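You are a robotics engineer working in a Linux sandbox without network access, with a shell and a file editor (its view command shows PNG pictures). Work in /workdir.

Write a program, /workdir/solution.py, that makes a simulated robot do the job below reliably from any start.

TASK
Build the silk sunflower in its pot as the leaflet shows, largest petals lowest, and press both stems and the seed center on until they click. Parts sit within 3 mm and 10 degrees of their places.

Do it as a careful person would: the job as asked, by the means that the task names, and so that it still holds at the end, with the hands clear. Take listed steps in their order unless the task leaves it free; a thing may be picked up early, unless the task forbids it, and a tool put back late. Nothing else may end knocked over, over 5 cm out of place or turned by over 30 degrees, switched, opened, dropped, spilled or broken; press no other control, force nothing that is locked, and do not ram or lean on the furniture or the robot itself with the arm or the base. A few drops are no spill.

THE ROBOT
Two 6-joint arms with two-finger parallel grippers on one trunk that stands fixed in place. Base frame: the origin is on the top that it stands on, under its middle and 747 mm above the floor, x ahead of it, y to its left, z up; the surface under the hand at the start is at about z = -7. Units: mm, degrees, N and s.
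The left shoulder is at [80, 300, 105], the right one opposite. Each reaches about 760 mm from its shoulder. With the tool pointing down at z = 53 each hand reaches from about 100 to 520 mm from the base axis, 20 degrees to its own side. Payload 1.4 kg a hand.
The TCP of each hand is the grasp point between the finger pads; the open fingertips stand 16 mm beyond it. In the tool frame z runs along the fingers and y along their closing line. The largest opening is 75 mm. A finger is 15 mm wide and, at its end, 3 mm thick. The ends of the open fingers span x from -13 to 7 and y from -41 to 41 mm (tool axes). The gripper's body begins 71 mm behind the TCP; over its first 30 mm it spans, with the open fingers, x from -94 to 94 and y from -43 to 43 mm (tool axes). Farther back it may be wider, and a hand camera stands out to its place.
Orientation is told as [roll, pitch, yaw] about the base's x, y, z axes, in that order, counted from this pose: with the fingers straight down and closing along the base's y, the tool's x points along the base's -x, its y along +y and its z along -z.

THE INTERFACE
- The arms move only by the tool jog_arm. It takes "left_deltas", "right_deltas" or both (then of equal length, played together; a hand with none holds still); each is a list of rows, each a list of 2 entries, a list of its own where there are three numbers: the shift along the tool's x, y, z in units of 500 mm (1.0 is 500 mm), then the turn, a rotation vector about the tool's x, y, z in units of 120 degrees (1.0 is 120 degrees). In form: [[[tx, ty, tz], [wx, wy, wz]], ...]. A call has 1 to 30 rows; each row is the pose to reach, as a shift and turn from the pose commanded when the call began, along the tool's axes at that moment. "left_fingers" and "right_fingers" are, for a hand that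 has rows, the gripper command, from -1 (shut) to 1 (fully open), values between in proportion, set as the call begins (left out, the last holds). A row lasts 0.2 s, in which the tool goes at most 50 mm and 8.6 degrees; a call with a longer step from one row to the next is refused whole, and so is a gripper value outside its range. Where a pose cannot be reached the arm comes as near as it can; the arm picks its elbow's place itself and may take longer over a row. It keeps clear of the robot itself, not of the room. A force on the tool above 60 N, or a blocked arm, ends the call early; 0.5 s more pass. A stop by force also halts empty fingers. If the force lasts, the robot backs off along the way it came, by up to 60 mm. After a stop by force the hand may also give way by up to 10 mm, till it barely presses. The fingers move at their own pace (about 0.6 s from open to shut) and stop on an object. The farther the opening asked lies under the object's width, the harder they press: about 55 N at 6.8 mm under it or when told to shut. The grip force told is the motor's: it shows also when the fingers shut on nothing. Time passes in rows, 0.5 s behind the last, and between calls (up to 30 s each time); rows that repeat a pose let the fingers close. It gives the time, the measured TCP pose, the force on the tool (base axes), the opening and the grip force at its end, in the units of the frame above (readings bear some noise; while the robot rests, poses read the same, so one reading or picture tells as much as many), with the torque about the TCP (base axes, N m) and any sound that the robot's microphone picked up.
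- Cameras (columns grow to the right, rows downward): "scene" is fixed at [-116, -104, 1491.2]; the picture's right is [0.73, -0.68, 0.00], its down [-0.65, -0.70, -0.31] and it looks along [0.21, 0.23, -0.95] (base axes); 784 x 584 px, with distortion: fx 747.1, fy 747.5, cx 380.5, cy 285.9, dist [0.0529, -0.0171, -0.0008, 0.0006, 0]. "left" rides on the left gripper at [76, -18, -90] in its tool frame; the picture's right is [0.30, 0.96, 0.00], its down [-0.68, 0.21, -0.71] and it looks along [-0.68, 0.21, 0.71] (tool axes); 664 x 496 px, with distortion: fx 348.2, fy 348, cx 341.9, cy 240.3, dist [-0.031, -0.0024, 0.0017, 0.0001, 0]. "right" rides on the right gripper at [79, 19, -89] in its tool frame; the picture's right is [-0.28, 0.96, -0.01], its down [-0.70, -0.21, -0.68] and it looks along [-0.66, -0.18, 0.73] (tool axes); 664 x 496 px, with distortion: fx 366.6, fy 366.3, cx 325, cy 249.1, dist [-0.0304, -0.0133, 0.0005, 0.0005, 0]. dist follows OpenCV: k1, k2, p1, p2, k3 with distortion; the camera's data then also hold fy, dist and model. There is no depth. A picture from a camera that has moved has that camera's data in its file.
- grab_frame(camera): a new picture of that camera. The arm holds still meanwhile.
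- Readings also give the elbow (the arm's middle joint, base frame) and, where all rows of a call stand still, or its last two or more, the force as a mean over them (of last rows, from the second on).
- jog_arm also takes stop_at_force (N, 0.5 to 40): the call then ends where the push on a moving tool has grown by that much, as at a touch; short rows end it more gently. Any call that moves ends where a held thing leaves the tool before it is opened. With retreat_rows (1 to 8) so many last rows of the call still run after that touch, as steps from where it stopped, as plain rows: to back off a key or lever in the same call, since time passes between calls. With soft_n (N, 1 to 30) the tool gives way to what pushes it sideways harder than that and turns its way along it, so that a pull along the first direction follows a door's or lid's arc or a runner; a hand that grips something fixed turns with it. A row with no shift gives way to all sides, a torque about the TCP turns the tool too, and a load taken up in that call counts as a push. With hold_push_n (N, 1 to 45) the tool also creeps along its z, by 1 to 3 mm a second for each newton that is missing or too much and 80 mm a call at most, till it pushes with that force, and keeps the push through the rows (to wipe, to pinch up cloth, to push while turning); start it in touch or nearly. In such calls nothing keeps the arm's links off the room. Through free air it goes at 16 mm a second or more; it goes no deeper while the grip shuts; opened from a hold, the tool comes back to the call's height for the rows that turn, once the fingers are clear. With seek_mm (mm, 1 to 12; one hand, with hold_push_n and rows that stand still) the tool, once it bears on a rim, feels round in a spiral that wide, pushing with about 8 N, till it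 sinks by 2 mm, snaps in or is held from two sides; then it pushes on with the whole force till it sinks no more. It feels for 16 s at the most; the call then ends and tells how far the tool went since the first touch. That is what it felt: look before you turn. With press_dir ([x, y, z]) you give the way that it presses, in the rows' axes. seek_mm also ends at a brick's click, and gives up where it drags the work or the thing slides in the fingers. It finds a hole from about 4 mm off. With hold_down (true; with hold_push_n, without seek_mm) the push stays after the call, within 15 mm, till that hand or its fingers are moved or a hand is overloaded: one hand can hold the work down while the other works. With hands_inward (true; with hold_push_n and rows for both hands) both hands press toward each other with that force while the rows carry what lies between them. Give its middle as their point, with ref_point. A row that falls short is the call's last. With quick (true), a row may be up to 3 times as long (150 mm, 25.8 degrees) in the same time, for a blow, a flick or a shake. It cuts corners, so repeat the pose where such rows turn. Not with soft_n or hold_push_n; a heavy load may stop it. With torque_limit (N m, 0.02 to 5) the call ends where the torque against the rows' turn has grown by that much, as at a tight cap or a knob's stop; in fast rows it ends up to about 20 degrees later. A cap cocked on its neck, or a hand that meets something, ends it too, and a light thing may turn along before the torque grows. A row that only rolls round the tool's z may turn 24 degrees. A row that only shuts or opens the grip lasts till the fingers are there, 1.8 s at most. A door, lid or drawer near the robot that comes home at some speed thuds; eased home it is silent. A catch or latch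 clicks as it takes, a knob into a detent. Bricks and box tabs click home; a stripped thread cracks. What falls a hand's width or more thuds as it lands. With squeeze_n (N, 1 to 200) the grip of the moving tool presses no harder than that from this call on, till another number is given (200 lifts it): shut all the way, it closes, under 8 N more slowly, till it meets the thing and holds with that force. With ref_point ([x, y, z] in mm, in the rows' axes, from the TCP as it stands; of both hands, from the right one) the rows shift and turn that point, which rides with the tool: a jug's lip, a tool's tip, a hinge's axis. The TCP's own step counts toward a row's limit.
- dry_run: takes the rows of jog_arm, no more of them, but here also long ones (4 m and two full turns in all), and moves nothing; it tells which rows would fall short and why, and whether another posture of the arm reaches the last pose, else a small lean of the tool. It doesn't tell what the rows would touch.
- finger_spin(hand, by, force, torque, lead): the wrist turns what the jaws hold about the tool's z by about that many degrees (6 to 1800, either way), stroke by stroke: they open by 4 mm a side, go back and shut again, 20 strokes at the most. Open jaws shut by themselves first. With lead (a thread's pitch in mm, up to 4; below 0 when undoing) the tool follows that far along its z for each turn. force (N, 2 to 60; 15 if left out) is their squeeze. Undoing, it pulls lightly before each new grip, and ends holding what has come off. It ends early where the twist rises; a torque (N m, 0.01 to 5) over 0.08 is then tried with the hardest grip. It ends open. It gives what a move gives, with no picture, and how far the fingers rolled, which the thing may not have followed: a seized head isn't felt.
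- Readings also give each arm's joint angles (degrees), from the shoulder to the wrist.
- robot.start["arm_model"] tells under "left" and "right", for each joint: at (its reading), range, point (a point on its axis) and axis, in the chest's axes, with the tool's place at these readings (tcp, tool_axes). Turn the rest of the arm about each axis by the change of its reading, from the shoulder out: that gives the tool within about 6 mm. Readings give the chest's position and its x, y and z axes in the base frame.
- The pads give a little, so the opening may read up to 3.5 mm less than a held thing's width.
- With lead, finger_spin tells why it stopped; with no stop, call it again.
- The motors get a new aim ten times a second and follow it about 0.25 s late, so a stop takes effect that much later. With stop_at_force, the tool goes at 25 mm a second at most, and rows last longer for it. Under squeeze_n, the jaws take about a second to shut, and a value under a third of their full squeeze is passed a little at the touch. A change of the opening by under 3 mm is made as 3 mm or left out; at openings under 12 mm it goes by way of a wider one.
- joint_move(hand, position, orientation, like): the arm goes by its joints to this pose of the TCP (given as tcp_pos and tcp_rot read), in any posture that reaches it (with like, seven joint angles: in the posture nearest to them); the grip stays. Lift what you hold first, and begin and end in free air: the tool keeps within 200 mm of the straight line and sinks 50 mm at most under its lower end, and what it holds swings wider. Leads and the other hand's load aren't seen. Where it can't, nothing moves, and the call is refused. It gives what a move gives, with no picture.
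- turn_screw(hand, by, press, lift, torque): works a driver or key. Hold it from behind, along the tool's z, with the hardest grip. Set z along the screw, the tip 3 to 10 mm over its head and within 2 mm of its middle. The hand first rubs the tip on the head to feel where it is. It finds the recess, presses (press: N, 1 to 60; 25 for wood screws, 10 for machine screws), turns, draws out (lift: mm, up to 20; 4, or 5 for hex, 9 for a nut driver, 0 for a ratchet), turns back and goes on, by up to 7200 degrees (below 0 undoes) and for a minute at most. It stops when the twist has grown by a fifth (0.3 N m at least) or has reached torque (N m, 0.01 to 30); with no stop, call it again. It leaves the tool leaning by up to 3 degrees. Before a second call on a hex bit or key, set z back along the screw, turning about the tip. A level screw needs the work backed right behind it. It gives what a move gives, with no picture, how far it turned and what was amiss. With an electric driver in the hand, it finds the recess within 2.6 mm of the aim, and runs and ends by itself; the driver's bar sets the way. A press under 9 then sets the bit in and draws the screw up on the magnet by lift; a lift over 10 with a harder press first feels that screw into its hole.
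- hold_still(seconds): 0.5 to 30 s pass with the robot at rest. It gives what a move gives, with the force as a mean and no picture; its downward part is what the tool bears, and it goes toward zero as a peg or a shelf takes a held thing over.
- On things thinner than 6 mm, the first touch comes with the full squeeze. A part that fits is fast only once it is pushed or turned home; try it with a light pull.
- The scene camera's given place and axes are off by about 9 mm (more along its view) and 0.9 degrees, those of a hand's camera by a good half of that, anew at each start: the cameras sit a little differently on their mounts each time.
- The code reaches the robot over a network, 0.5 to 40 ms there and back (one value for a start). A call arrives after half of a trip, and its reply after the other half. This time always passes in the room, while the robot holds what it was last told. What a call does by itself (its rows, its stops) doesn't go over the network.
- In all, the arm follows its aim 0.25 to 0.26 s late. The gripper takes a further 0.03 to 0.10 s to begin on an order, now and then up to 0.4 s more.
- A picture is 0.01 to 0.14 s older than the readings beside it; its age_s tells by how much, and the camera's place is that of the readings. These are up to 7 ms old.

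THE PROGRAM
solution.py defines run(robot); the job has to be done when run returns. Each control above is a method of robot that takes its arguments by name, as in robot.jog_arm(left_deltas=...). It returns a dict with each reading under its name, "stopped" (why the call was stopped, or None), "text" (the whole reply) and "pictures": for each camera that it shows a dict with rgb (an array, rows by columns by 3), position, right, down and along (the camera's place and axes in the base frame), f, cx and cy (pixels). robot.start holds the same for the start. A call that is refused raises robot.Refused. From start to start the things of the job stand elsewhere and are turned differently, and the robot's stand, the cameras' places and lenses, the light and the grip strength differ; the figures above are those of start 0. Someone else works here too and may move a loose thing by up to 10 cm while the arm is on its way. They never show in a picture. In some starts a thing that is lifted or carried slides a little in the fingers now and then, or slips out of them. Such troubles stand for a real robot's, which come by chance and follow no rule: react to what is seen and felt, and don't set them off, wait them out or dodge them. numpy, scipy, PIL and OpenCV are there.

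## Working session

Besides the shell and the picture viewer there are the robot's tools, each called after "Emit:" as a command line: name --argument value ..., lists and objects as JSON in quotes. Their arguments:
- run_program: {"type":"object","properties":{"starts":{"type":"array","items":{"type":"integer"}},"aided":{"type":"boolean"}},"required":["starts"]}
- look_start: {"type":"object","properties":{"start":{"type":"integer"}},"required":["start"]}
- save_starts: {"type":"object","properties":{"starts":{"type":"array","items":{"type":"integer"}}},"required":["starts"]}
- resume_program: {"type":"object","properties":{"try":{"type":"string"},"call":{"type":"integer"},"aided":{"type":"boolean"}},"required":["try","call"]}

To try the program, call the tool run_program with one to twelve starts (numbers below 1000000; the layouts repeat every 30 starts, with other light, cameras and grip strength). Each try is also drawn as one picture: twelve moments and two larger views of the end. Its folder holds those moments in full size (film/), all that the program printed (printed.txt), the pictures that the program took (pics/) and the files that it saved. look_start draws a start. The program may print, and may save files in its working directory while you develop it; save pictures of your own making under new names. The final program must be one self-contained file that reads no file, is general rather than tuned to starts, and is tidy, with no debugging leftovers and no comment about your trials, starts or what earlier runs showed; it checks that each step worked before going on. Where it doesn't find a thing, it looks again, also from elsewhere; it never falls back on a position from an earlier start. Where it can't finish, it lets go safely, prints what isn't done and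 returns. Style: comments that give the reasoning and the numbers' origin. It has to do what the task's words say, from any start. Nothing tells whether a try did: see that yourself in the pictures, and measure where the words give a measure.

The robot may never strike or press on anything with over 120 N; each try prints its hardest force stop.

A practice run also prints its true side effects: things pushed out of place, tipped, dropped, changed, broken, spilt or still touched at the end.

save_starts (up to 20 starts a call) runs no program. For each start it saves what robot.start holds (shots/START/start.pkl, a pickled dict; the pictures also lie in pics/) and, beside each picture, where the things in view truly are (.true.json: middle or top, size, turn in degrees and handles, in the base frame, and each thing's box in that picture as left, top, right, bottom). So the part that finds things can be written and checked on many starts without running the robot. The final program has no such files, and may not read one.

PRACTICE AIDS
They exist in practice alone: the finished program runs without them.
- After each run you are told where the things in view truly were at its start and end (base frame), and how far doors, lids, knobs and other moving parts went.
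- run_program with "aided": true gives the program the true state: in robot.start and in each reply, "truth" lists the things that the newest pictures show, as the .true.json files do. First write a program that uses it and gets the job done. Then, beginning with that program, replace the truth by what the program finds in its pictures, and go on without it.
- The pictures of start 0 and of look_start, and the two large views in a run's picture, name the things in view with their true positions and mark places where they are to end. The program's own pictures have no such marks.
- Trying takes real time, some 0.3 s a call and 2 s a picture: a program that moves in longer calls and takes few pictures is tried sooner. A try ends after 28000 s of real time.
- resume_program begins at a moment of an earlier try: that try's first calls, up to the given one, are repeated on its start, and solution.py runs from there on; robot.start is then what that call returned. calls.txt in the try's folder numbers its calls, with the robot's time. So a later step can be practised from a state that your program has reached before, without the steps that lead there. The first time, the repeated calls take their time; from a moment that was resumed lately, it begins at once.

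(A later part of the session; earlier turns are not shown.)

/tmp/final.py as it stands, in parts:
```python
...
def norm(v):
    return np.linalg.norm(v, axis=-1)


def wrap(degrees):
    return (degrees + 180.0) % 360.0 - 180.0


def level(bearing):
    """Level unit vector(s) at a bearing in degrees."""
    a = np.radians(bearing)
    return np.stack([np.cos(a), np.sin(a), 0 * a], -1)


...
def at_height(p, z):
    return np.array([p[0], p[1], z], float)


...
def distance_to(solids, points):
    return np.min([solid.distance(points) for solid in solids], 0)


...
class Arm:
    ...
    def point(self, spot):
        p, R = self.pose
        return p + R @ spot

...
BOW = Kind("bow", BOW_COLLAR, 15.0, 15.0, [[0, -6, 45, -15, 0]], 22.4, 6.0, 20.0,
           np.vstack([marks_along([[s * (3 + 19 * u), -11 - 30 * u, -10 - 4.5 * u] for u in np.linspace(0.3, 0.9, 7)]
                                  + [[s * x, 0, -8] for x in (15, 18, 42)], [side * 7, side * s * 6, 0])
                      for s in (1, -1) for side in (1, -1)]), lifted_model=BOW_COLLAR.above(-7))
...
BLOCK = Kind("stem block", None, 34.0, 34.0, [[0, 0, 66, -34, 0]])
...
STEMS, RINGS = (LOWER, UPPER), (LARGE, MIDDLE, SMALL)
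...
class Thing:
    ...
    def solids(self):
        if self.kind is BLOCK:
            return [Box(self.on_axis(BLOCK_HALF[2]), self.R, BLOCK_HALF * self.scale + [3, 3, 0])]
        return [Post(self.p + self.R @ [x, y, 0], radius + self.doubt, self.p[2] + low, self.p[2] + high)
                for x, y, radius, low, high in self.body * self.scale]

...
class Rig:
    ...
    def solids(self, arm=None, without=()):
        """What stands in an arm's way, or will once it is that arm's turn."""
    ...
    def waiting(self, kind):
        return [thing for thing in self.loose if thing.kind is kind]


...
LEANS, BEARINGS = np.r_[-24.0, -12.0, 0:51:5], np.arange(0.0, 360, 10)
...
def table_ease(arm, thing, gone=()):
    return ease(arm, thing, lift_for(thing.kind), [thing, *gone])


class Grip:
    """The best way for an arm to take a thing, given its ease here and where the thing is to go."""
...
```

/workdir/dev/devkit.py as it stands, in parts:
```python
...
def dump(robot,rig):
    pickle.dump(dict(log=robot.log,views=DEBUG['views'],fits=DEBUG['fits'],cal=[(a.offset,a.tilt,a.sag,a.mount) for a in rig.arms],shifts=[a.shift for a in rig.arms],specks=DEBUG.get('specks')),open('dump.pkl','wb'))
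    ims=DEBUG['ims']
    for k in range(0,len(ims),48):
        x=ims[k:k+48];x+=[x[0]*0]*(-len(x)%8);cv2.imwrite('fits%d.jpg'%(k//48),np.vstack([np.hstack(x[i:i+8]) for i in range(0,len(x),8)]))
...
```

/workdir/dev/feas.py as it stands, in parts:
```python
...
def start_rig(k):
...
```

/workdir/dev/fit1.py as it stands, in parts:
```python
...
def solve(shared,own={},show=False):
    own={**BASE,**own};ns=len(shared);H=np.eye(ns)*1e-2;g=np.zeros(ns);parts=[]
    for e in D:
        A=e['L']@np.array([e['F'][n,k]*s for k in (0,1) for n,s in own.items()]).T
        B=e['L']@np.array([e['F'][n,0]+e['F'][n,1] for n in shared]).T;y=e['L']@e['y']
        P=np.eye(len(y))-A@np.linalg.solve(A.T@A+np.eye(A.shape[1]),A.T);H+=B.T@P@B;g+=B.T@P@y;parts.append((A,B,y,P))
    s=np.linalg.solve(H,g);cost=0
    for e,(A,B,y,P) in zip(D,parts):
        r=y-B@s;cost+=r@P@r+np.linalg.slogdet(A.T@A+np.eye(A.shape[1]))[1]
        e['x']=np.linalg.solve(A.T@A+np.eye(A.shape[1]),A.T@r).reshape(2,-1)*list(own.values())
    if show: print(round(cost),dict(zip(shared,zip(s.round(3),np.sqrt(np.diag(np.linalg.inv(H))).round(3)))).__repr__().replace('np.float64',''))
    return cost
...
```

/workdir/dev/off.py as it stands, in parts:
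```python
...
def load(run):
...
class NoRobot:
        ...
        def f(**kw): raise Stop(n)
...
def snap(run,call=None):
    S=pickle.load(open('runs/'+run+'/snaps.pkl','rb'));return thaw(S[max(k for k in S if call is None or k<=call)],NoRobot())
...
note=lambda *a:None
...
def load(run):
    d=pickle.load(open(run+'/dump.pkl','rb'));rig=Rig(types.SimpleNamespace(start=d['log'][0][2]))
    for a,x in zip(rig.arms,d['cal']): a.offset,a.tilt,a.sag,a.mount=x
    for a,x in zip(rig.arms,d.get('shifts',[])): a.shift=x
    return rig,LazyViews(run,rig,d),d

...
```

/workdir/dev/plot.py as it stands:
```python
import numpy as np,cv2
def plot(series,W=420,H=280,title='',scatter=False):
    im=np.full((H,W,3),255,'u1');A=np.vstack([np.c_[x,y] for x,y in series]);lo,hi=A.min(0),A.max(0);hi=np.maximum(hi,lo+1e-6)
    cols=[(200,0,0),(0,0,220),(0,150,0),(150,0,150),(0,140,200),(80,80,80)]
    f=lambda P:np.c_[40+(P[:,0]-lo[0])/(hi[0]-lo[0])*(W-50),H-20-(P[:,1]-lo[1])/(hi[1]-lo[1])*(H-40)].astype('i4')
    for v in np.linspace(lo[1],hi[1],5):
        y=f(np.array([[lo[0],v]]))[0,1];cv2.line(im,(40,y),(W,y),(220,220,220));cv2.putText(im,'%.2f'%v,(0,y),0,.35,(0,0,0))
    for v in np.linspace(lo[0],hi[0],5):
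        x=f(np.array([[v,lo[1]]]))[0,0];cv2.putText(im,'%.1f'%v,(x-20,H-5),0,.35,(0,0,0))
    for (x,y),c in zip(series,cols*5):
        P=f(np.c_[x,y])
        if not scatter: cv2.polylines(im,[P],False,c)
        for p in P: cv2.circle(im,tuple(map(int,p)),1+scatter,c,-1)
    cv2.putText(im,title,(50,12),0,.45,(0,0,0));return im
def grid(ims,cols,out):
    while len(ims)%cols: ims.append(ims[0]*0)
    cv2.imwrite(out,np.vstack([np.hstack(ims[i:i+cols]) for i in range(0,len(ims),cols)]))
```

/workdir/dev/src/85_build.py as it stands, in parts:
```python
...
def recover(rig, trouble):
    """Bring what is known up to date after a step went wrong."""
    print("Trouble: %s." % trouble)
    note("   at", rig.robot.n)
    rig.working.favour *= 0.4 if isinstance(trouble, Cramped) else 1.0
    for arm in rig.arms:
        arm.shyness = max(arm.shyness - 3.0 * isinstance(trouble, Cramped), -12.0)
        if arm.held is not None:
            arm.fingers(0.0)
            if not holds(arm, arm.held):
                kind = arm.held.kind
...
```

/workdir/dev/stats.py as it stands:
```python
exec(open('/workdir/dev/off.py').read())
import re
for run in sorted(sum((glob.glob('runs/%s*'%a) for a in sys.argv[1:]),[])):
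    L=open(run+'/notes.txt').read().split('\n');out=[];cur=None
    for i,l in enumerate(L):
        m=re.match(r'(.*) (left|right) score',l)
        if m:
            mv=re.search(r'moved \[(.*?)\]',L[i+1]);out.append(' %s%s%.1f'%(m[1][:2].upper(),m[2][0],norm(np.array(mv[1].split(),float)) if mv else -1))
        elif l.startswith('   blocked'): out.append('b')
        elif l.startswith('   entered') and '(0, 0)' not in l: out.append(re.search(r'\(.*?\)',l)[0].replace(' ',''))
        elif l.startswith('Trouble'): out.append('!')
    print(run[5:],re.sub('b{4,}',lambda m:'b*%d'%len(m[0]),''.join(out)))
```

```bash
cd /workdir && grep -v "spot v\|fit#" runs/040_start86/notes.txt | sed -n '/^TEST/,$p' | cut -c1-110 | tr '\n' '|' | sed 's/Trouble: //g; s/|   at [0-9]*//g; s/Setting the bow down elsewhere, for a better grip./ASIDE/g'; echo; cat dev/feas.py; cat > /tmp/a.py <<'EOF'
exec(open('/workdir/dev/off.py').read())
R=snap('040_start86',240);a=R.arms[1];b=R.waiting(BOW)[0];print(b.p,b.facing,a.shyness)
for sh in (0,-6,-12):
    a.shyness=sh;e=table_ease(a,b);print(sh,[(LEANS[i],BEARINGS[j],round(e[i,j],1)) for i,j in np.argwhere(e>0) if abs(wrap(2*BEARINGS[j]))<=82][:14],(e>0).sum())
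EOF
python3 /tmp/a.py | sed 's/np.float64//g; s/[()]\{2,\}/ /g; s/), (/,/g'
```

```text
TEST DROP bow from 43 at 219|test.|The bow has slipped out of the fingers.|@221|no way to take the bow.|@233|@238|bow right score 0.0 lean 10 yaw 25|   [244] ["right hand out of reach, approached as far as the arm can: row 3 (row 3: the arm would meet the rob|the right arm fell short (out of reach).|@244|no way to take the bow.|@249|no way to take the bow.|@254|the right arm has no grip on the bow.|@259|bow right score 1.2 lean 10 yaw 25|   [265] ["right hand out of reach, approached as far as the arm can: row 2 (row 2: the arm would meet the rob|the right arm fell short (out of reach).|@265|ASIDE|the right arm has no grip on the bow.|@275|the right arm has no grip on the bow.|@279|bow right score 1.2 lean 10 yaw 26|   [284] ["right hand out of reach, approached as far as the arm can: row 2 (row 2: the arm would meet the rob|the right arm fell short (out of reach).|@284|no way to take the bow.|@289|ASIDE|bow right score 3.6 lean 5 yaw 26|   [299] ["right hand out of reach, approached as far as the arm can: row 20 (row 20: the arm would meet the r|the right arm fell short (out of reach).|@299|no way to take the bow.|@304|no way to take the bow.|@308|the right arm has no grip on the bow.|@313|bow right score 1.2 lean 10 yaw 26|   [318] ["right hand out of reach, approached as far as the arm can: row 3 (row 3: the arm would meet the rob|the right arm fell short (out of reach).|@318|ASIDE|the right arm has no grip on the bow.|@328|@333|Giving up: the bow cannot be put on.|Not done: the bow is not on; the leaf is not on; the leaf is not on; the upper stem is not on; the calyx is no|
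exec(open('/workdir/dev/off.py').read())
def start_rig(k):
    st=pickle.load(open(f'shots/{k}/start.pkl','rb'));T={}
    for f in glob.glob(f'shots/{k}/pics/*.true.json'):
        j=json.load(open(f));j=j if isinstance(j,list) else j[[x for x in j if isinstance(j[x],list)][0]]
        for t in j: T[t['name'],tuple(t['centre'])]=t
    st['truth']=list(T.values());rig=Rig(types.SimpleNamespace(start=st));truth_things(rig);rig.scale=rig.flower[0].scale
    rig.places+=[t.middle for t in rig.loose];rig.widen(max([440]+[t.p[1]+t.kind.reach+30 for t in rig.loose]))
    for kind in ORDER:
        if kind in lacking(rig,ORDER) and kind not in STEMS: rig.loose.append(free_places(rig,Thing(kind,UP,np.eye(3),1),1)[0])
    return rig
if __name__=='__main__':
  for k in map(int,sys.argv[1:]):
    rig=start_rig(k);out=[];t=time.time()
    if lacking(rig,ORDER): print(k,'stems unknown');continue
    for kind in ORDER[1:]:
        if kind is BOW: tot,rig.facing,trapped=max(rehearse(rig,f) for f in np.arange(0.,360,20))
        g,there=next_grip(rig);out.append('%s%3.1f/%2d'%(g.arm.name[0],g.score,g.lean) if g.score>0 else '   X   ');rig.loose.remove(g.thing);rig.flower.append(seat_of(rig))
    print('%2d'%k,rig.flower[0].p[:2],'%3.0f'%rig.facing,' '.join(out),[x[0].kind.name for x in trapped],'%.0fs'%(time.time()-t),flush=True)
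[ 152.44 -382.28    8.32] -173.6894441597431 -3.0
0 [ -24.0,220.0,4.2 ,  -12.0,210.0,5.1 ] 2
-6 [ -24.0,210.0,4.3 ,  -24.0,220.0,4.2 ,  -12.0,210.0,5.1 ,  -12.0,220.0,5.0 ,  0.0,200.0,6.1 ,  0.0,210.0,5.9 ,  0.0,220.0,1.7 ,  5.0,200.0,6.4 ,  5.0,210.0,1.9 ,  5.0,220.0,1.8 ,  10.0,200.0,2.0 ,  10.0,210.0,2.0 ,  10.0,220.0,1.9 ,  15.0,200.0,1.1 ] 29
-12 [ -24.0,200.0,4.4 ,  -24.0,210.0,4.3 ,  -24.0,220.0,4.2 ,  -12.0,200.0,5.2 ,  -12.0,210.0,5.1 ,  -12.0,220.0,5.0 ,  0.0,200.0,6.1 ,  0.0,210.0,5.9 ,  0.0,220.0,1.7 ,  5.0,20.0,0.3 ,  5.0,30.0,0.2 ,  5.0,40.0,0.2 ,  5.0,200.0,6.4 ,  5.0,210.0,1.9 ] 87
```

```bash
cd /workdir && cat > /tmp/a.py <<'EOF'
exec(open('/workdir/dev/off.py').read())
seen=set();N=set()
for run in sorted(glob.glob('runs/02[5-9]*')+glob.glob('runs/0[34]*')):
    if not os.path.exists(run+'/dump.pkl'): continue
    L=pickle.load(open(run+'/dump.pkl','rb'))['log'];st=int(run.split('start')[1])
    if L[1][0]=='x': continue
    N.add(st);first={}
    for k,(name,kw,rep,tag) in enumerate(L):
        for t in rep.get('truth') or []:
            c=np.array(t['centre']);n=t['name'];F=first.setdefault(n,[])
            same=[f for f in F if abs(wrap(f[1]-t['yaw']))<=1 and abs(f[0][2]-c[2])<1.5]
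            if not same and k<90: F.append((c,t['yaw']))
            elif same and 25<min(norm(f[0]-c) for f in same)<125 and (st,n) not in seen and not ('stem' in n and 'block' not in n) and not ('planter' in n and norm(same[0][0]-c)<40):
                seen.add((st,n));print(run[5:],k,n[:15],same[0][0][:2].astype(int),c[:2].astype(int),'d %.0f'%norm(same[0][0]-c),'foot %.0f mast %.0f'%(min(norm(c[:2]-[60,s*300]) for s in(1,-1)),norm(c[:2])))
print(len(N))
EOF
python3 /tmp/a.py
```

```text
028_start24 77 weighted cream  [ 263 -206] [ 199 -212] d 64 foot 165 mast 291
029_start26 193 red bow collar [ 162 -391] [ 188 -444] d 59 foot 193 mast 482
029_start3 182 brown seed cent [ 308 -209] [ 290 -276] d 69 foot 231 mast 400
030_start21 856 brown seed cent [ 260 -205] [ 320 -155] d 78 foot 298 mast 356
031_start33 204 brown seed cent [ 308 -209] [ 254 -258] d 73 foot 198 mast 362
031_start36 1250 weighted cream  [168 143] [163 101] d 42 foot 224 mast 192
037_start39 122 red bow collar [395 -63] [ 384 -122] d 60 foot 370 mast 403
037_start64 274 red bow collar [ 306 -353] [ 378 -377] d 76 foot 327 mast 534
037_start67 843 brown seed cent [124 113] [88 39] d 82 foot 262 mast 96
040_start77 1170 brown seed cent [ 273 -220] [ 265 -196] d 25 foot 230 mast 330
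040_start92 281 red bow collar [ 251 -258] [ 157 -279] d 96 foot 99 mast 320
62
```

```bash
cd /workdir && cat > dev/moves.py <<'EOF'
__name__='x';exec(open('/workdir/dev/feas.py').read())
rng=np.random.default_rng(int(sys.argv[1]));bad=[];n=0
for k in map(int,sys.argv[1:]):
    rig=start_rig(k)
    for a in rig.arms: a.shyness=-3.
    for t in [t for t in rig.loose if t.kind not in (*STEMS,BLOCK)]:
        p0=t.p.copy();sol=rig.solids(without=[t]);got=0
        for _ in range(30):
            t.p=p0+rng.uniform(55,100)*level(rng.uniform(0,360))
            if any(distance_to(sol,at_height(s.place,s.low+5))<s.radius+8 for s in t.solids()) or min(norm(t.middle-a.foot) for a in rig.arms)>625 or t.p[1]+t.kind.reach>rig.wall-20: continue
            n+=1;got+=1;sc=[]
            for a in rig.arms: e=table_ease(a,t);sc.append(Grip(a,t,e,e).score)
            if max(sc)<=0: bad.append('%d:%s(%.0f,%.0f)'%(k,t.kind.name[:5],*t.p[:2]))
            if got==4: break
        t.p=p0
print(n,len(bad),*bad)
EOF
(python3 dev/moves.py $(seq 0 14) > /tmp/o1 & python3 dev/moves.py $(seq 15 29) > /tmp/o2; wait); cat /tmp/o1 /tmp/o2
```

```text
478 10 2:bow(175,-295) 4:leaf(161,-296) 6:small(51,129) 6:small(49,128) 7:small(659,190) 7:small(664,192) 8:leaf(139,-296) 8:leaf(148,-283) 8:leaf(144,-312) 10:seed (148,-372)
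480 9 17:leaf(128,244) 18:seed (146,-303) 19:leaf(392,-90) 26:bow(160,-325) 26:calyx(503,-38) 27:leaf(152,-275) 27:seed (151,-255) 27:seed (16,-135) 27:seed (41,-136)
```

```bash
cd /workdir && grep -v "spot v\|fit#" runs/040_start77/notes.txt | sed -n '/^TEST DROP upper/,/^The upper stem is on/p' | cut -c1-90 | tr '\n' '|' | sed 's/Trouble: //g; s/|   at [0-9]*//g; s/  */ /g'; echo; echo; for f in runs/039*/notes.txt runs/040*/notes.txt; do grep -B1 "heard: snap" $f | grep press | awk '{printf "%s ",$2}'; done; echo; grep -c "blocked" runs/040*/notes.txt | sed 's/runs.040_start//; s/.notes.txt//' | tr '\n' ' '; python3 dev/stats.py 040 2>&1 | cut -c5-170
```

```text
TEST DROP upper stem from 23 at 481|test.|@482|The upper stem has slid in the fingers.| blocked (0, 0) [0.2 0.2 7.7] 503|The upper stem has slid in the fingers.|the upper stem does not go on.|@506|a pose is out of the left arm's reach.|@512|a pose is out of the left arm's reach.|@516| blocked (0, 0) [-0.1 -0. -3.6] 544| blocked (-1.5, 0) [-1.5 1.5 1.9] 570| blocked (1.5, 0) [ 1.5 -0.4 -3.5] 597| entered (0, 1.5) [-0.5 2.4 -4.5] 623|@626|upper stem left score 7.3 lean 25 yaw 330|@658| entered (0, 0) [ 0. -0. -5.3] 681| [695] ['heard: snap']| down [ 0.3 0.2 -0.6] [ 1.5 -0.6 3.4] clicks 2 695|@698|upper stem: 0.0 mm high, 0 degrees askew, leans 0 704|The upper stem is on.|

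24.0 24.0 10.0 16.0 19.0 34.0 4.0 34.0 16.0 7.0 13.0 7.0 4.0 19.0 4.0 29.0 29.0 7.0 24.0 19.0 7.0 29.0 29.0 39.0 7.0 4.0 13.0 39.0 29.0 29.0 29.0 19.0 13.0 34.0 29.0 29.0 16.0 16.0 24.0 4.0 24.0 29.0 29.0 29.0 24.0 10.0 7.0 10.0 7.0 24.0 
77:5 78:0 80:0 82:6 83:0 84:6 86:0 89:0 90:0 92:0 start77  LOl0.2!b(-1.5,0) BOl0.3! BOl0.9 LEl0.3 LEl0.9 UPl0.1!b!!!bbb(0,1.5) UPl0.4 CAl1.3! CAl1.2 LAl0.6! MIl1.0!! MIl0.3 SMl0.1! SMl0.8 SEl0.2! SEl0.6
start78  LOl0.5! BOr0.8 BOl0.2 LEr0.7 LEl0.5! LEl1.0 UPr0.5 CAl0.6! CAl1.5 LAl0.1! LAl0.2 MIl0.2 SMl0.1 SEl0.5! SEl0.8
start80  LOr0.4!!!!!!!!!!
start82  LOl0.2!b*5(-3,0) BOr1.1 LEr0.2 LEr0.3b(-1.5,0) UPl0.6 CAl0.4! CAl0.2 LAl0.4! LAl0.2 MIl0.6! MIl0.3 SMl0.4! SMl0.5 SEl0.7
start83  LOl0.2 BOr0.1 LEr0.6 LEl1.0! LEl0.5 UPl0.1 CAl0.5 LAl0.8 MIl0.2! MIl0.3 SMl0.2 SEl0.7
start84  LOr0.2!b(-1.5,0) SMr0.8 BOr0.1 LEr0.5! LEr0.4 LEr0.4 UPr0.4 CAr0.1! CAr0.4b(-1.5,0) LAr0.2 MIr0.5! MIr0.6! MIr0.1b*4(0,-1.5) SMr0.2! SMr0.9 SEr1.4
start86  LOr0.4 BOr0.1!! BOr-1.0!!!! BOr-1.0!!! BOr-1.0!! BOr-1.0!!!! BOr-1.0!!
start89  LOl0.4 BOl0.6! BOr0.3 BOl0.6 LEr0.9! LEr0.5 LEl0.4 UPl0.4 CAl2.2 LAl0.7! LAl0.3 MIl0.5! MIl0.6 SMl0.5 SEl0.5
start90  LOl1.0 BOl0.2! BOl0.2 LEr0.1! LEr0.9 LEl0.4 UPl0.3 CAl0.6 LAl1.5! LAl0.1 MIl0.5! MIl0.4 SMl0.2 SEr0.2
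start92  LOl0.3 BOr0.2!!!!!! BOl0.4 BOl0.3 LEl0.3! LEl0.7 LEr0.5 UPl0.3 CAl0.5 LAl0.3 MIl1.7 SMl1.0 SEr0.5! SEr0.3
```

```bash
cd /workdir && cat > /tmp/a.py <<'EOF'
exec(open('/workdir/dev/off.py').read())
rig,V,d=load('runs/040_start77');L=d['log'];a=rig.arms[0];print(snap('040_start77',720).table)
for k in range(716,733):
    n,kw,rep,_=L[k]
    if n=='jog_arm': rig.note(rep);print(k,len(kw['left_deltas']),kw.get('left_fingers'),a.point(np.array([5.9,0,15.5])).round(1),a.force,rep['left_ft_torque'],a.width,a.reading.round() if k==728 else '')
print(L[728][2]['text'][-330:])
EOF
python3 /tmp/a.py; grep -h "force stops [1-9]" -r runs/*/printed.txt | head -3; grep -l "passed its limit" runs/*/notes.txt
```

```text
-7.510423329210731
717 5 0.020479002078457986 [ 67.8 470.    8.7] [-0.7 -0.8  0.1] [-0.03, 0.04, -0.02] 38.7 
718 1 None [ 68.7 471.1   8. ] [-0.9 -0.2  1.2] [-0.06, 0.03, -0.08] 38.7 
719 1 None [ 69.4 471.3   7.2] [-0.6  0.2  1. ] [-0.04, 0.03, 0.0] 38.7 
720 1 None [ 69.4 471.6   4.7] [-0.6 -0.3  2. ] [-0.03, 0.07, -0.01] 38.7 
721 1 None [ 69.4 471.9   2.2] [ 0.2 -0.2  1. ] [-0.03, 0.05, 0.0] 38.7 
722 1 None [ 69.6 471.   -1.7] [-0.7 -0.3  0.5] [-0.08, 0.0, -0.02] 38.7 
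723 1 None [ 69.4 470.4  -3.9] [ 0.9 -0.5  1.6] [-0.1, -0.01, 0.02] 38.7 
724 1 None [ 69.4 470.9  -4.6] [0.4 0.1 3.6] [-0.05, 0.07, -0.02] 38.7 
725 1 None [ 69.1 470.9  -4.8] [ 0.3 -1.8  4.7] [-0.1, 0.11, -0.01] 38.7 
726 1 None [ 69.1 471.1  -4.9] [ 0.6 -1.4  5.8] [-0.2, 0.07, 0.0] 38.7 
727 1 None [ 69.1 471.   -4.9] [-0.3 -1.9  6.4] [-0.09, 0.11, -0.04] 38.7 
728 7 -1.0 [ 69.7 470.9  -4.1] [-0.78  0.14 10.58] [0.06, -0.01, -0.04] 25.0 [ -96.  -14.  141.   59.   65. -108.]
729 7 -1.0 [ 69.8 471.   -4. ] [-0.32 -0.63 -0.11] [0.02, -0.04, -0.01] 21.8 
730 6 None [ 69.7 469.2  26.6] [ 0.4  1.5 -1.3] [0.05, 0.01, 0.03] 21.8 
731 7 -0.2586666666666666 [ 69.8 469.   26.7] [-0.4   0.16 -1.99] [0.05, -0.04, 0.0] 27.5 
732 7 -1.0 [ 69.8 469.   27.6] [-0.02  0.45 -2.  ] [0.08, -0.01, 0.0] 0.0 
bout the tool's z of: [0.0, -230.0]
chest position: [0.0, 0.0, 105.1]
chest axes: [[1.0, 0.0, 0.0], [0.0, 1.0, 0.0], [0.0, 0.0, 1.0]]
stops so far: 1, the hardest at 60 N
stopped in row 1 (left hand): the force on the tool passed its limit at 60 N (the readings are from after the stop); the commanded pose is now the measured one
runs/029_start20/notes.txt
runs/040_start77/notes.txt
```

```bash
cd /workdir && grep -n "22.8" dev/src/*.py && ls && df -h . | tail -1 && ls runs 2>/dev/null | tail -5
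```

```text
dev/src/64_parts.py:41:                [HUB_BODY, [0, 0, radius, -tall, -4]], 22.8, 7.0, hanging=[HUB_BODY, *hanging],
dev/src/64_parts.py:71:CALYX = Kind("calyx", sleeve(11.4, 4.1, 9.8, None).above(-5), 9.8, 10.0, [HUB_BODY, [0, 0, 43, -10, -4]], 22.8, 8.0,
bak
dev
pics
runs
shots
solution.py
start0
viz
/dev/vda        252G   15G   67G  19% /
040_start84
040_start86
040_start89
040_start90
040_start92
```

```bash
cd /workdir && cat dev/src/80_pick.py
```

```text
# ---------------------------------------------------------------------------------------------
# Gripping. The closing line is always level. The arm reaches high or far only with its fingers
# leaning forward, and a part keeps that lean from the table to the flower.
# ---------------------------------------------------------------------------------------------
LEANS, BEARINGS = np.r_[-24.0, -12.0, 0:51:5], np.arange(0.0, 360, 10)
TIP_HALF, TIP_LENGTH = 5.9, 15.5  # the corners of a fingertip, from the TCP
SPARE_OPENING = 16.0
# Newtons. Push fits take up to 38 and friction some more; the robot stops at 60.
LASTING_PRESS, HARD_PRESS, MOST_PRESS = 19.0, 46.0, 54.0


def grip_pose(thing, yaw, lean):
    """The tool pose that has the thing's axis on the pads, a little ahead of their lowest corner."""
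    tipped = swing(UP, thing.R[:, 2])
    R = tipped @ tool_axes(yaw, lean)
    lean = np.asarray(lean)[..., None]
    way = np.where(lean < 0, -1, 1)
    corner = thing.on_axis(thing.kind.depth) - level(yaw) @ tipped.T * way * (0.4 + 5.5 * (1 - np.abs(lean) / 55) ** 2)
    return corner - way * TIP_HALF * R[..., 0] - TIP_LENGTH * R[..., 2], R


def strongest_press(arm, q, spot, hand):
    """The push (N) up to which the robot lets the motors aim where they have to."""
    pushes = np.linspace(19, HARD_PRESS, 10)
    allowed = [(joint_room(arm.reading_for(aim)) > 0) & (clearance(arm, aim, hand) > SAFE_GAP)
               for aim in (q + push_offsets(arm.side, q, spot, push) for push in pushes)]
    return np.r_[15, pushes][np.cumprod(allowed, 0).sum(0)]


def ease(arm, thing, rise, without, pressing=False):
    """For each lean and bearing, how well the arm holds the thing there and up to `rise` higher.

    From 0 to 8, by the room left to the joint stops and to things around; below 0 it cannot.
    """
    leans, yaws = (a.ravel() for a in np.meshgrid(LEANS, BEARINGS + thing.facing, indexing="ij"))
    p, R = grip_pose(thing, yaws, leans)
    q, room = zip(*(arm.solve(p + z * UP, R) for z in (0, rise / 2, rise)))
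    score = np.minimum(np.min(room, 0) - 2.5, 8.0)
    hand = hand_balls(thing.kind.width + SPARE_OPENING, arm.told_mount[0])
    for postures in q:
        open_ = np.flatnonzero(score > 0)
        if len(open_):
            score[open_] = np.minimum(score[open_], (arm.gaps(postures[open_], hand, without) - SAFE_GAP) * 2)
    # Upright fingers straight ahead of a well bent arm are steadiest and best calibrated.
    score *= np.clip((q[0][:, 2] - 25) / 35, 0.2, 1) * np.where(steady(arm.side, q[0], 0.25), 1, 0.3)
    score *= 1 - 0.3 * np.abs(wrap(yaws - arm.heading(thing.p))) / 180 - 0.3 * np.abs(leans - 15) / 35
    open_ = np.flatnonzero(score > 0)
    if pressing and len(open_):
        spot = ((thing.p - p)[:, None] @ R)[open_, 0]
        score[open_] *= (strongest_press(arm, q[0][open_], spot, hand) / HARD_PRESS) ** 5
    return score.reshape(len(LEANS), len(BEARINGS))


def lift_for(kind):
    """How far the hand comes and goes straight: past a stem's tip, or till the petals hang free."""
    return max(35.0, kind.depth + 14, 0 if kind in STEMS else 4 - kind.hanging[:, 3].min())


def table_ease(arm, thing, gone=()):
    return ease(arm, thing, lift_for(thing.kind), [thing, *gone])


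class Grip:
    """The best way for an arm to take a thing, given its ease here and where the thing is to go."""

    def __init__(self, arm, thing, here, there):
        self.arm, self.thing = arm, thing
        if thing.kind.grips is None:
            both = np.minimum(here, there.max(1, keepdims=True))
        else:
            off = np.abs(wrap(2 * BEARINGS)) / 2 / thing.kind.grips
            both = np.where(off <= 1, np.minimum(here, there) * (1 - 0.4 * off ** 2), -1.0)
        row, column = np.unravel_index((both + 0.01 * here * (both > 0)).argmax(), both.shape)
        self.score, self.lean, self.yaw = both[row, column], LEANS[row], BEARINGS[column] + thing.facing


def best(grips):
    return max(grips, key=lambda grip: grip.score * grip.arm.favour)


def confirm(arm, thing):
    """A last look: someone may have moved the thing while the hand was on its way.

    Also, the views of a far stretched arm can put the thing too near or too far. Its size in this
    picture tells that to about a millimetre.
    """
    model, views = thing.model.above(-thing.shown), [arm.look()]
    fit = fit_model(model, views, thing.p, thing.R, thing.scale, [0.8, 0.8, 0.3, 0.2, 0.2, 0, 0], 3.5)
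    free = fit_model(model, views, thing.p, thing.R, thing.scale, [8.0, 8.0, 8.0, 0.2, 0.2, 0, 0], 10.0)
    if free.share > max(0.8, fit.share + 0.03) and 3.0 < norm(free.p - thing.p) < 15.0:
        fit = free
    elif fit.share < 0.42 or norm(fit.p - thing.p) > (4.5 if fit.share > 0.8 else 3.0):
        raise Missing(thing)
    thing.p = fit.p


def holds(arm, thing):
    """Whether the opening fits the thing; the pads give by up to 3.5 mm."""
    return -4.5 < arm.width - thing.kind.width * thing.scale < 2.5


def take(grip, rise):
    """Come straight down from `rise` above a thing and shut the fingers on it."""
    arm, thing, kind = grip.arm, grip.thing, grip.thing.kind
    opening = kind.width * thing.scale + SPARE_OPENING
    p, R = grip_pose(thing, grip.yaw, grip.lean)
    spot = R.T @ (thing.p - p)
    arm.approach(p + rise * UP, R, opening + SPARE_OPENING)
    if thing in arm.rig.loose:
        confirm(arm, thing)
    arm.line(thing.p - R @ spot + 14 * UP, R, opening=opening)
    arm.centre(spot, thing.p + 12 * UP, 0.8)
    if not arm.creep(spot, thing.p, 3.0) and arm.point(spot)[2] > thing.p[2] + 2.5:
        raise Missing(thing)
    arm.fingers(0.0, 200.0 if kind in (*STEMS, SEED) else 30.0)
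    if not holds(arm, thing):
        arm.fingers(opening)
        raise Missing(thing)
    p, R = arm.pose
    arm.held = held = thing.moved(-R.T @ p, R.T)
    held.p[1] -= held.on_axis(kind.depth)[1]  # the pads have centred it


def pick(grip):
    arm, thing, kind = grip.arm, grip.thing, grip.thing.kind
    take(grip, lift_for(kind))
    arm.rig.loose.remove(thing)
    arm.source, arm.tries = thing, 0
    if kind in STEMS:  # out of its 29 mm hole, without dragging the block
        arm.creep(arm.held.on_axis(kind.length), thing.on_axis(kind.length) + 32 * thing.R[:, 2], 4.0, 0.5)
    arm.withdraw()
    check_hold(arm)


def check_hold(arm, bumped=False):
    """See how the part sits in the fingers; True if it has turned there.

    One picture cannot tell a shift along its line of sight, so that is left as it was.
    """
    held, view = arm.held, arm.look()
    p, R = view.tool
    part = held.moved(p, R)
    pivot = part.on_axis(part.kind.depth - 3)
    ray = unit(pivot - view.place)
    side = unit(np.cross(ray, part.R[:, 2]))

    def fit_from(tip, turning, search):
        tipped = turn(tip * R[:, 1])
        return fit_model(part.model, [view], pivot + tipped @ (part.p - pivot), tipped @ part.R, part.scale,
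                         [0.2, 3.0, 3.0, turning, turning, 0, 0.01], search, 0.0,
                         (pivot, np.stack([ray, side, np.cross(side, ray)], 1)))

    firm, free = fit_from(0, 0.4, 4.0), fit_from(0, 5.0, 4.0)
    if free.share < 0.7 and (firm.share < 0.5 or norm(firm.p - part.p) > 1.2):
        free = max([free] + [fit_from(tip, 5.0, 12.0) for tip in (0, 8, -8, 18, -18)],
                   key=lambda fit: fit.hits * fit.share)
    # A part that sits still often fits a little better when turned, so that alone proves nothing.
    likely = bumped and free.share > 0.75 and angle_between(free.R[:, 2], part.R[:, 2]) > 3.0
    turned = free.hits > firm.hits * (1.1 if likely else 1.44)
    fit = free if turned else firm
    if not holds(arm, held) or fit.share < 0.4:
        raise Missing(held)
    if turned or norm(fit.p - part.p) > 2.5:
        print("The %s has slid in the fingers." % held.kind.name)
    held.p, held.R = R.T @ (fit.p - p), R.T @ fit.R
    return turned


def placing_pose(arm, target, easy):
    """The tool pose that has the held part upright at the target, from the table of ease there."""
    held = arm.held
    lean = np.degrees(np.arctan2(-held.R[0, 2], -held.R[2, 2]))
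    yaw = target.facing - bearing_of(tool_axes(0.0, lean) @ held.R[:, 0])
    if held.kind.grips is None:
        yaw = target.facing + BEARINGS[easy[np.abs(LEANS - lean).argmin()].argmax()]
    R = tool_axes(yaw, lean)
    R = swing(R @ held.R[:, 2], UP) @ R
    return target.p - R @ held.p, R


def let_go(arm):
    """Open the fingers and draw the hand straight up; gives the part as it was left."""
    arm.relax()
    thing = arm.held.moved(*arm.pose)
    arm.fingers(thing.kind.width * thing.scale + SPARE_OPENING)
    arm.held = None
    arm.withdraw()
    return thing


def put_down(arm, place):
    """Lower the held part until the table bears it; a ring may stay standing on its drooped petals."""
    kind = place.kind
    p, R = placing_pose(arm, place, table_ease(arm, place))
    arm.approach(p + lift_for(kind) * UP, R)
    end, goal = arm.held.on_axis(kind.length), place.on_axis(kind.length)
    if kind in STEMS:
        goal = at_height(enter(arm, place.on_axis(kind.tall - BLOCK.tall), sum(ASIDES, [])), goal[2])
    arm.creep(end, goal - 0.5 * UP, 4.0)
    arm.rig.loose.append(unsettled(place) if kind in RINGS else place)
    let_go(arm)


def free_places(rig, thing, count):
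    """Places for a part with room round them, among points that are known to be on the table."""
    solids, places = rig.solids(without=[thing]), []
    for _ in range(1500):
        point = rig.rng.dirichlet(np.ones(3)) @ rig.rng.choice(rig.places, 3)
        place = Thing(thing.kind, at_height(point, rig.table + thing.kind.tall * rig.scale),
                      turn([0, 0, rig.rng.uniform(0, 360)]), rig.scale)
        if len(places) < count and norm(point - rig.flower[0].middle) > 160 and all(
                distance_to(solids, at_height(post.place, post.low + 5)) > post.radius + 16 for post in place.solids()):
            places.append(place)
    return places


def put_back(arm):
    """Set the held part down where it came from, or elsewhere if it has turned too far in the fingers for that."""
    source = arm.source
    hand = hand_balls(source.kind.width + SPARE_OPENING, arm.told_mount[0])

    def room_at(place):
        p, R = placing_pose(arm, place, table_ease(arm, place))
        q, room = arm.solve(np.array([p, p + lift_for(place.kind) * UP]), np.array([R, R]))
        return min(*room, *arm.gaps(q, hand, [place]), 0.5 if place.kind in STEMS else 6.0)  # a stem needs its hole

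    put_down(arm, max([source] + free_places(arm.rig, source, 30), key=room_at))


def set_aside(rig, thing, onward):
    """Move a part to a place from which an arm can take it on; `onward` is each arm's ease at its goal."""
    here, choices = {arm: table_ease(arm, thing) for arm in rig.arms}, []
    for place in free_places(rig, thing, 40):
        there = {arm: table_ease(arm, place, [thing]) for arm in rig.arms}
        first = best(Grip(arm, thing, here[arm], there[arm]) for arm in rig.arms)
        second = best(Grip(arm, place, there[arm], onward[arm]) for arm in rig.arms)
        if min(first.score, second.score) > 0:
            choices.append((first.score * second.score, first.arm, place))
    if not choices:
        raise Cramped("no way to take the %s" % thing.kind.name)
    _, arm, place = max(choices, key=lambda choice: choice[0])
    print("Setting the %s down elsewhere, for a better grip." % thing.kind.name)
    fetch(rig.use(arm), thing, table_ease(arm, place, [thing]))
    put_down(arm, place)


def fetch(arm, thing, there):
    measure(arm, thing)
    grip = Grip(arm, thing, table_ease(arm, thing), there)
    if grip.score <= 0:
        raise Cramped("the %s arm has no grip on the %s" % (arm.name, thing.kind.name))
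    note(thing.kind.name, arm.name, "score %.1f lean %d yaw %.0f" % (grip.score, grip.lean, grip.yaw))
    pick(grip)
```

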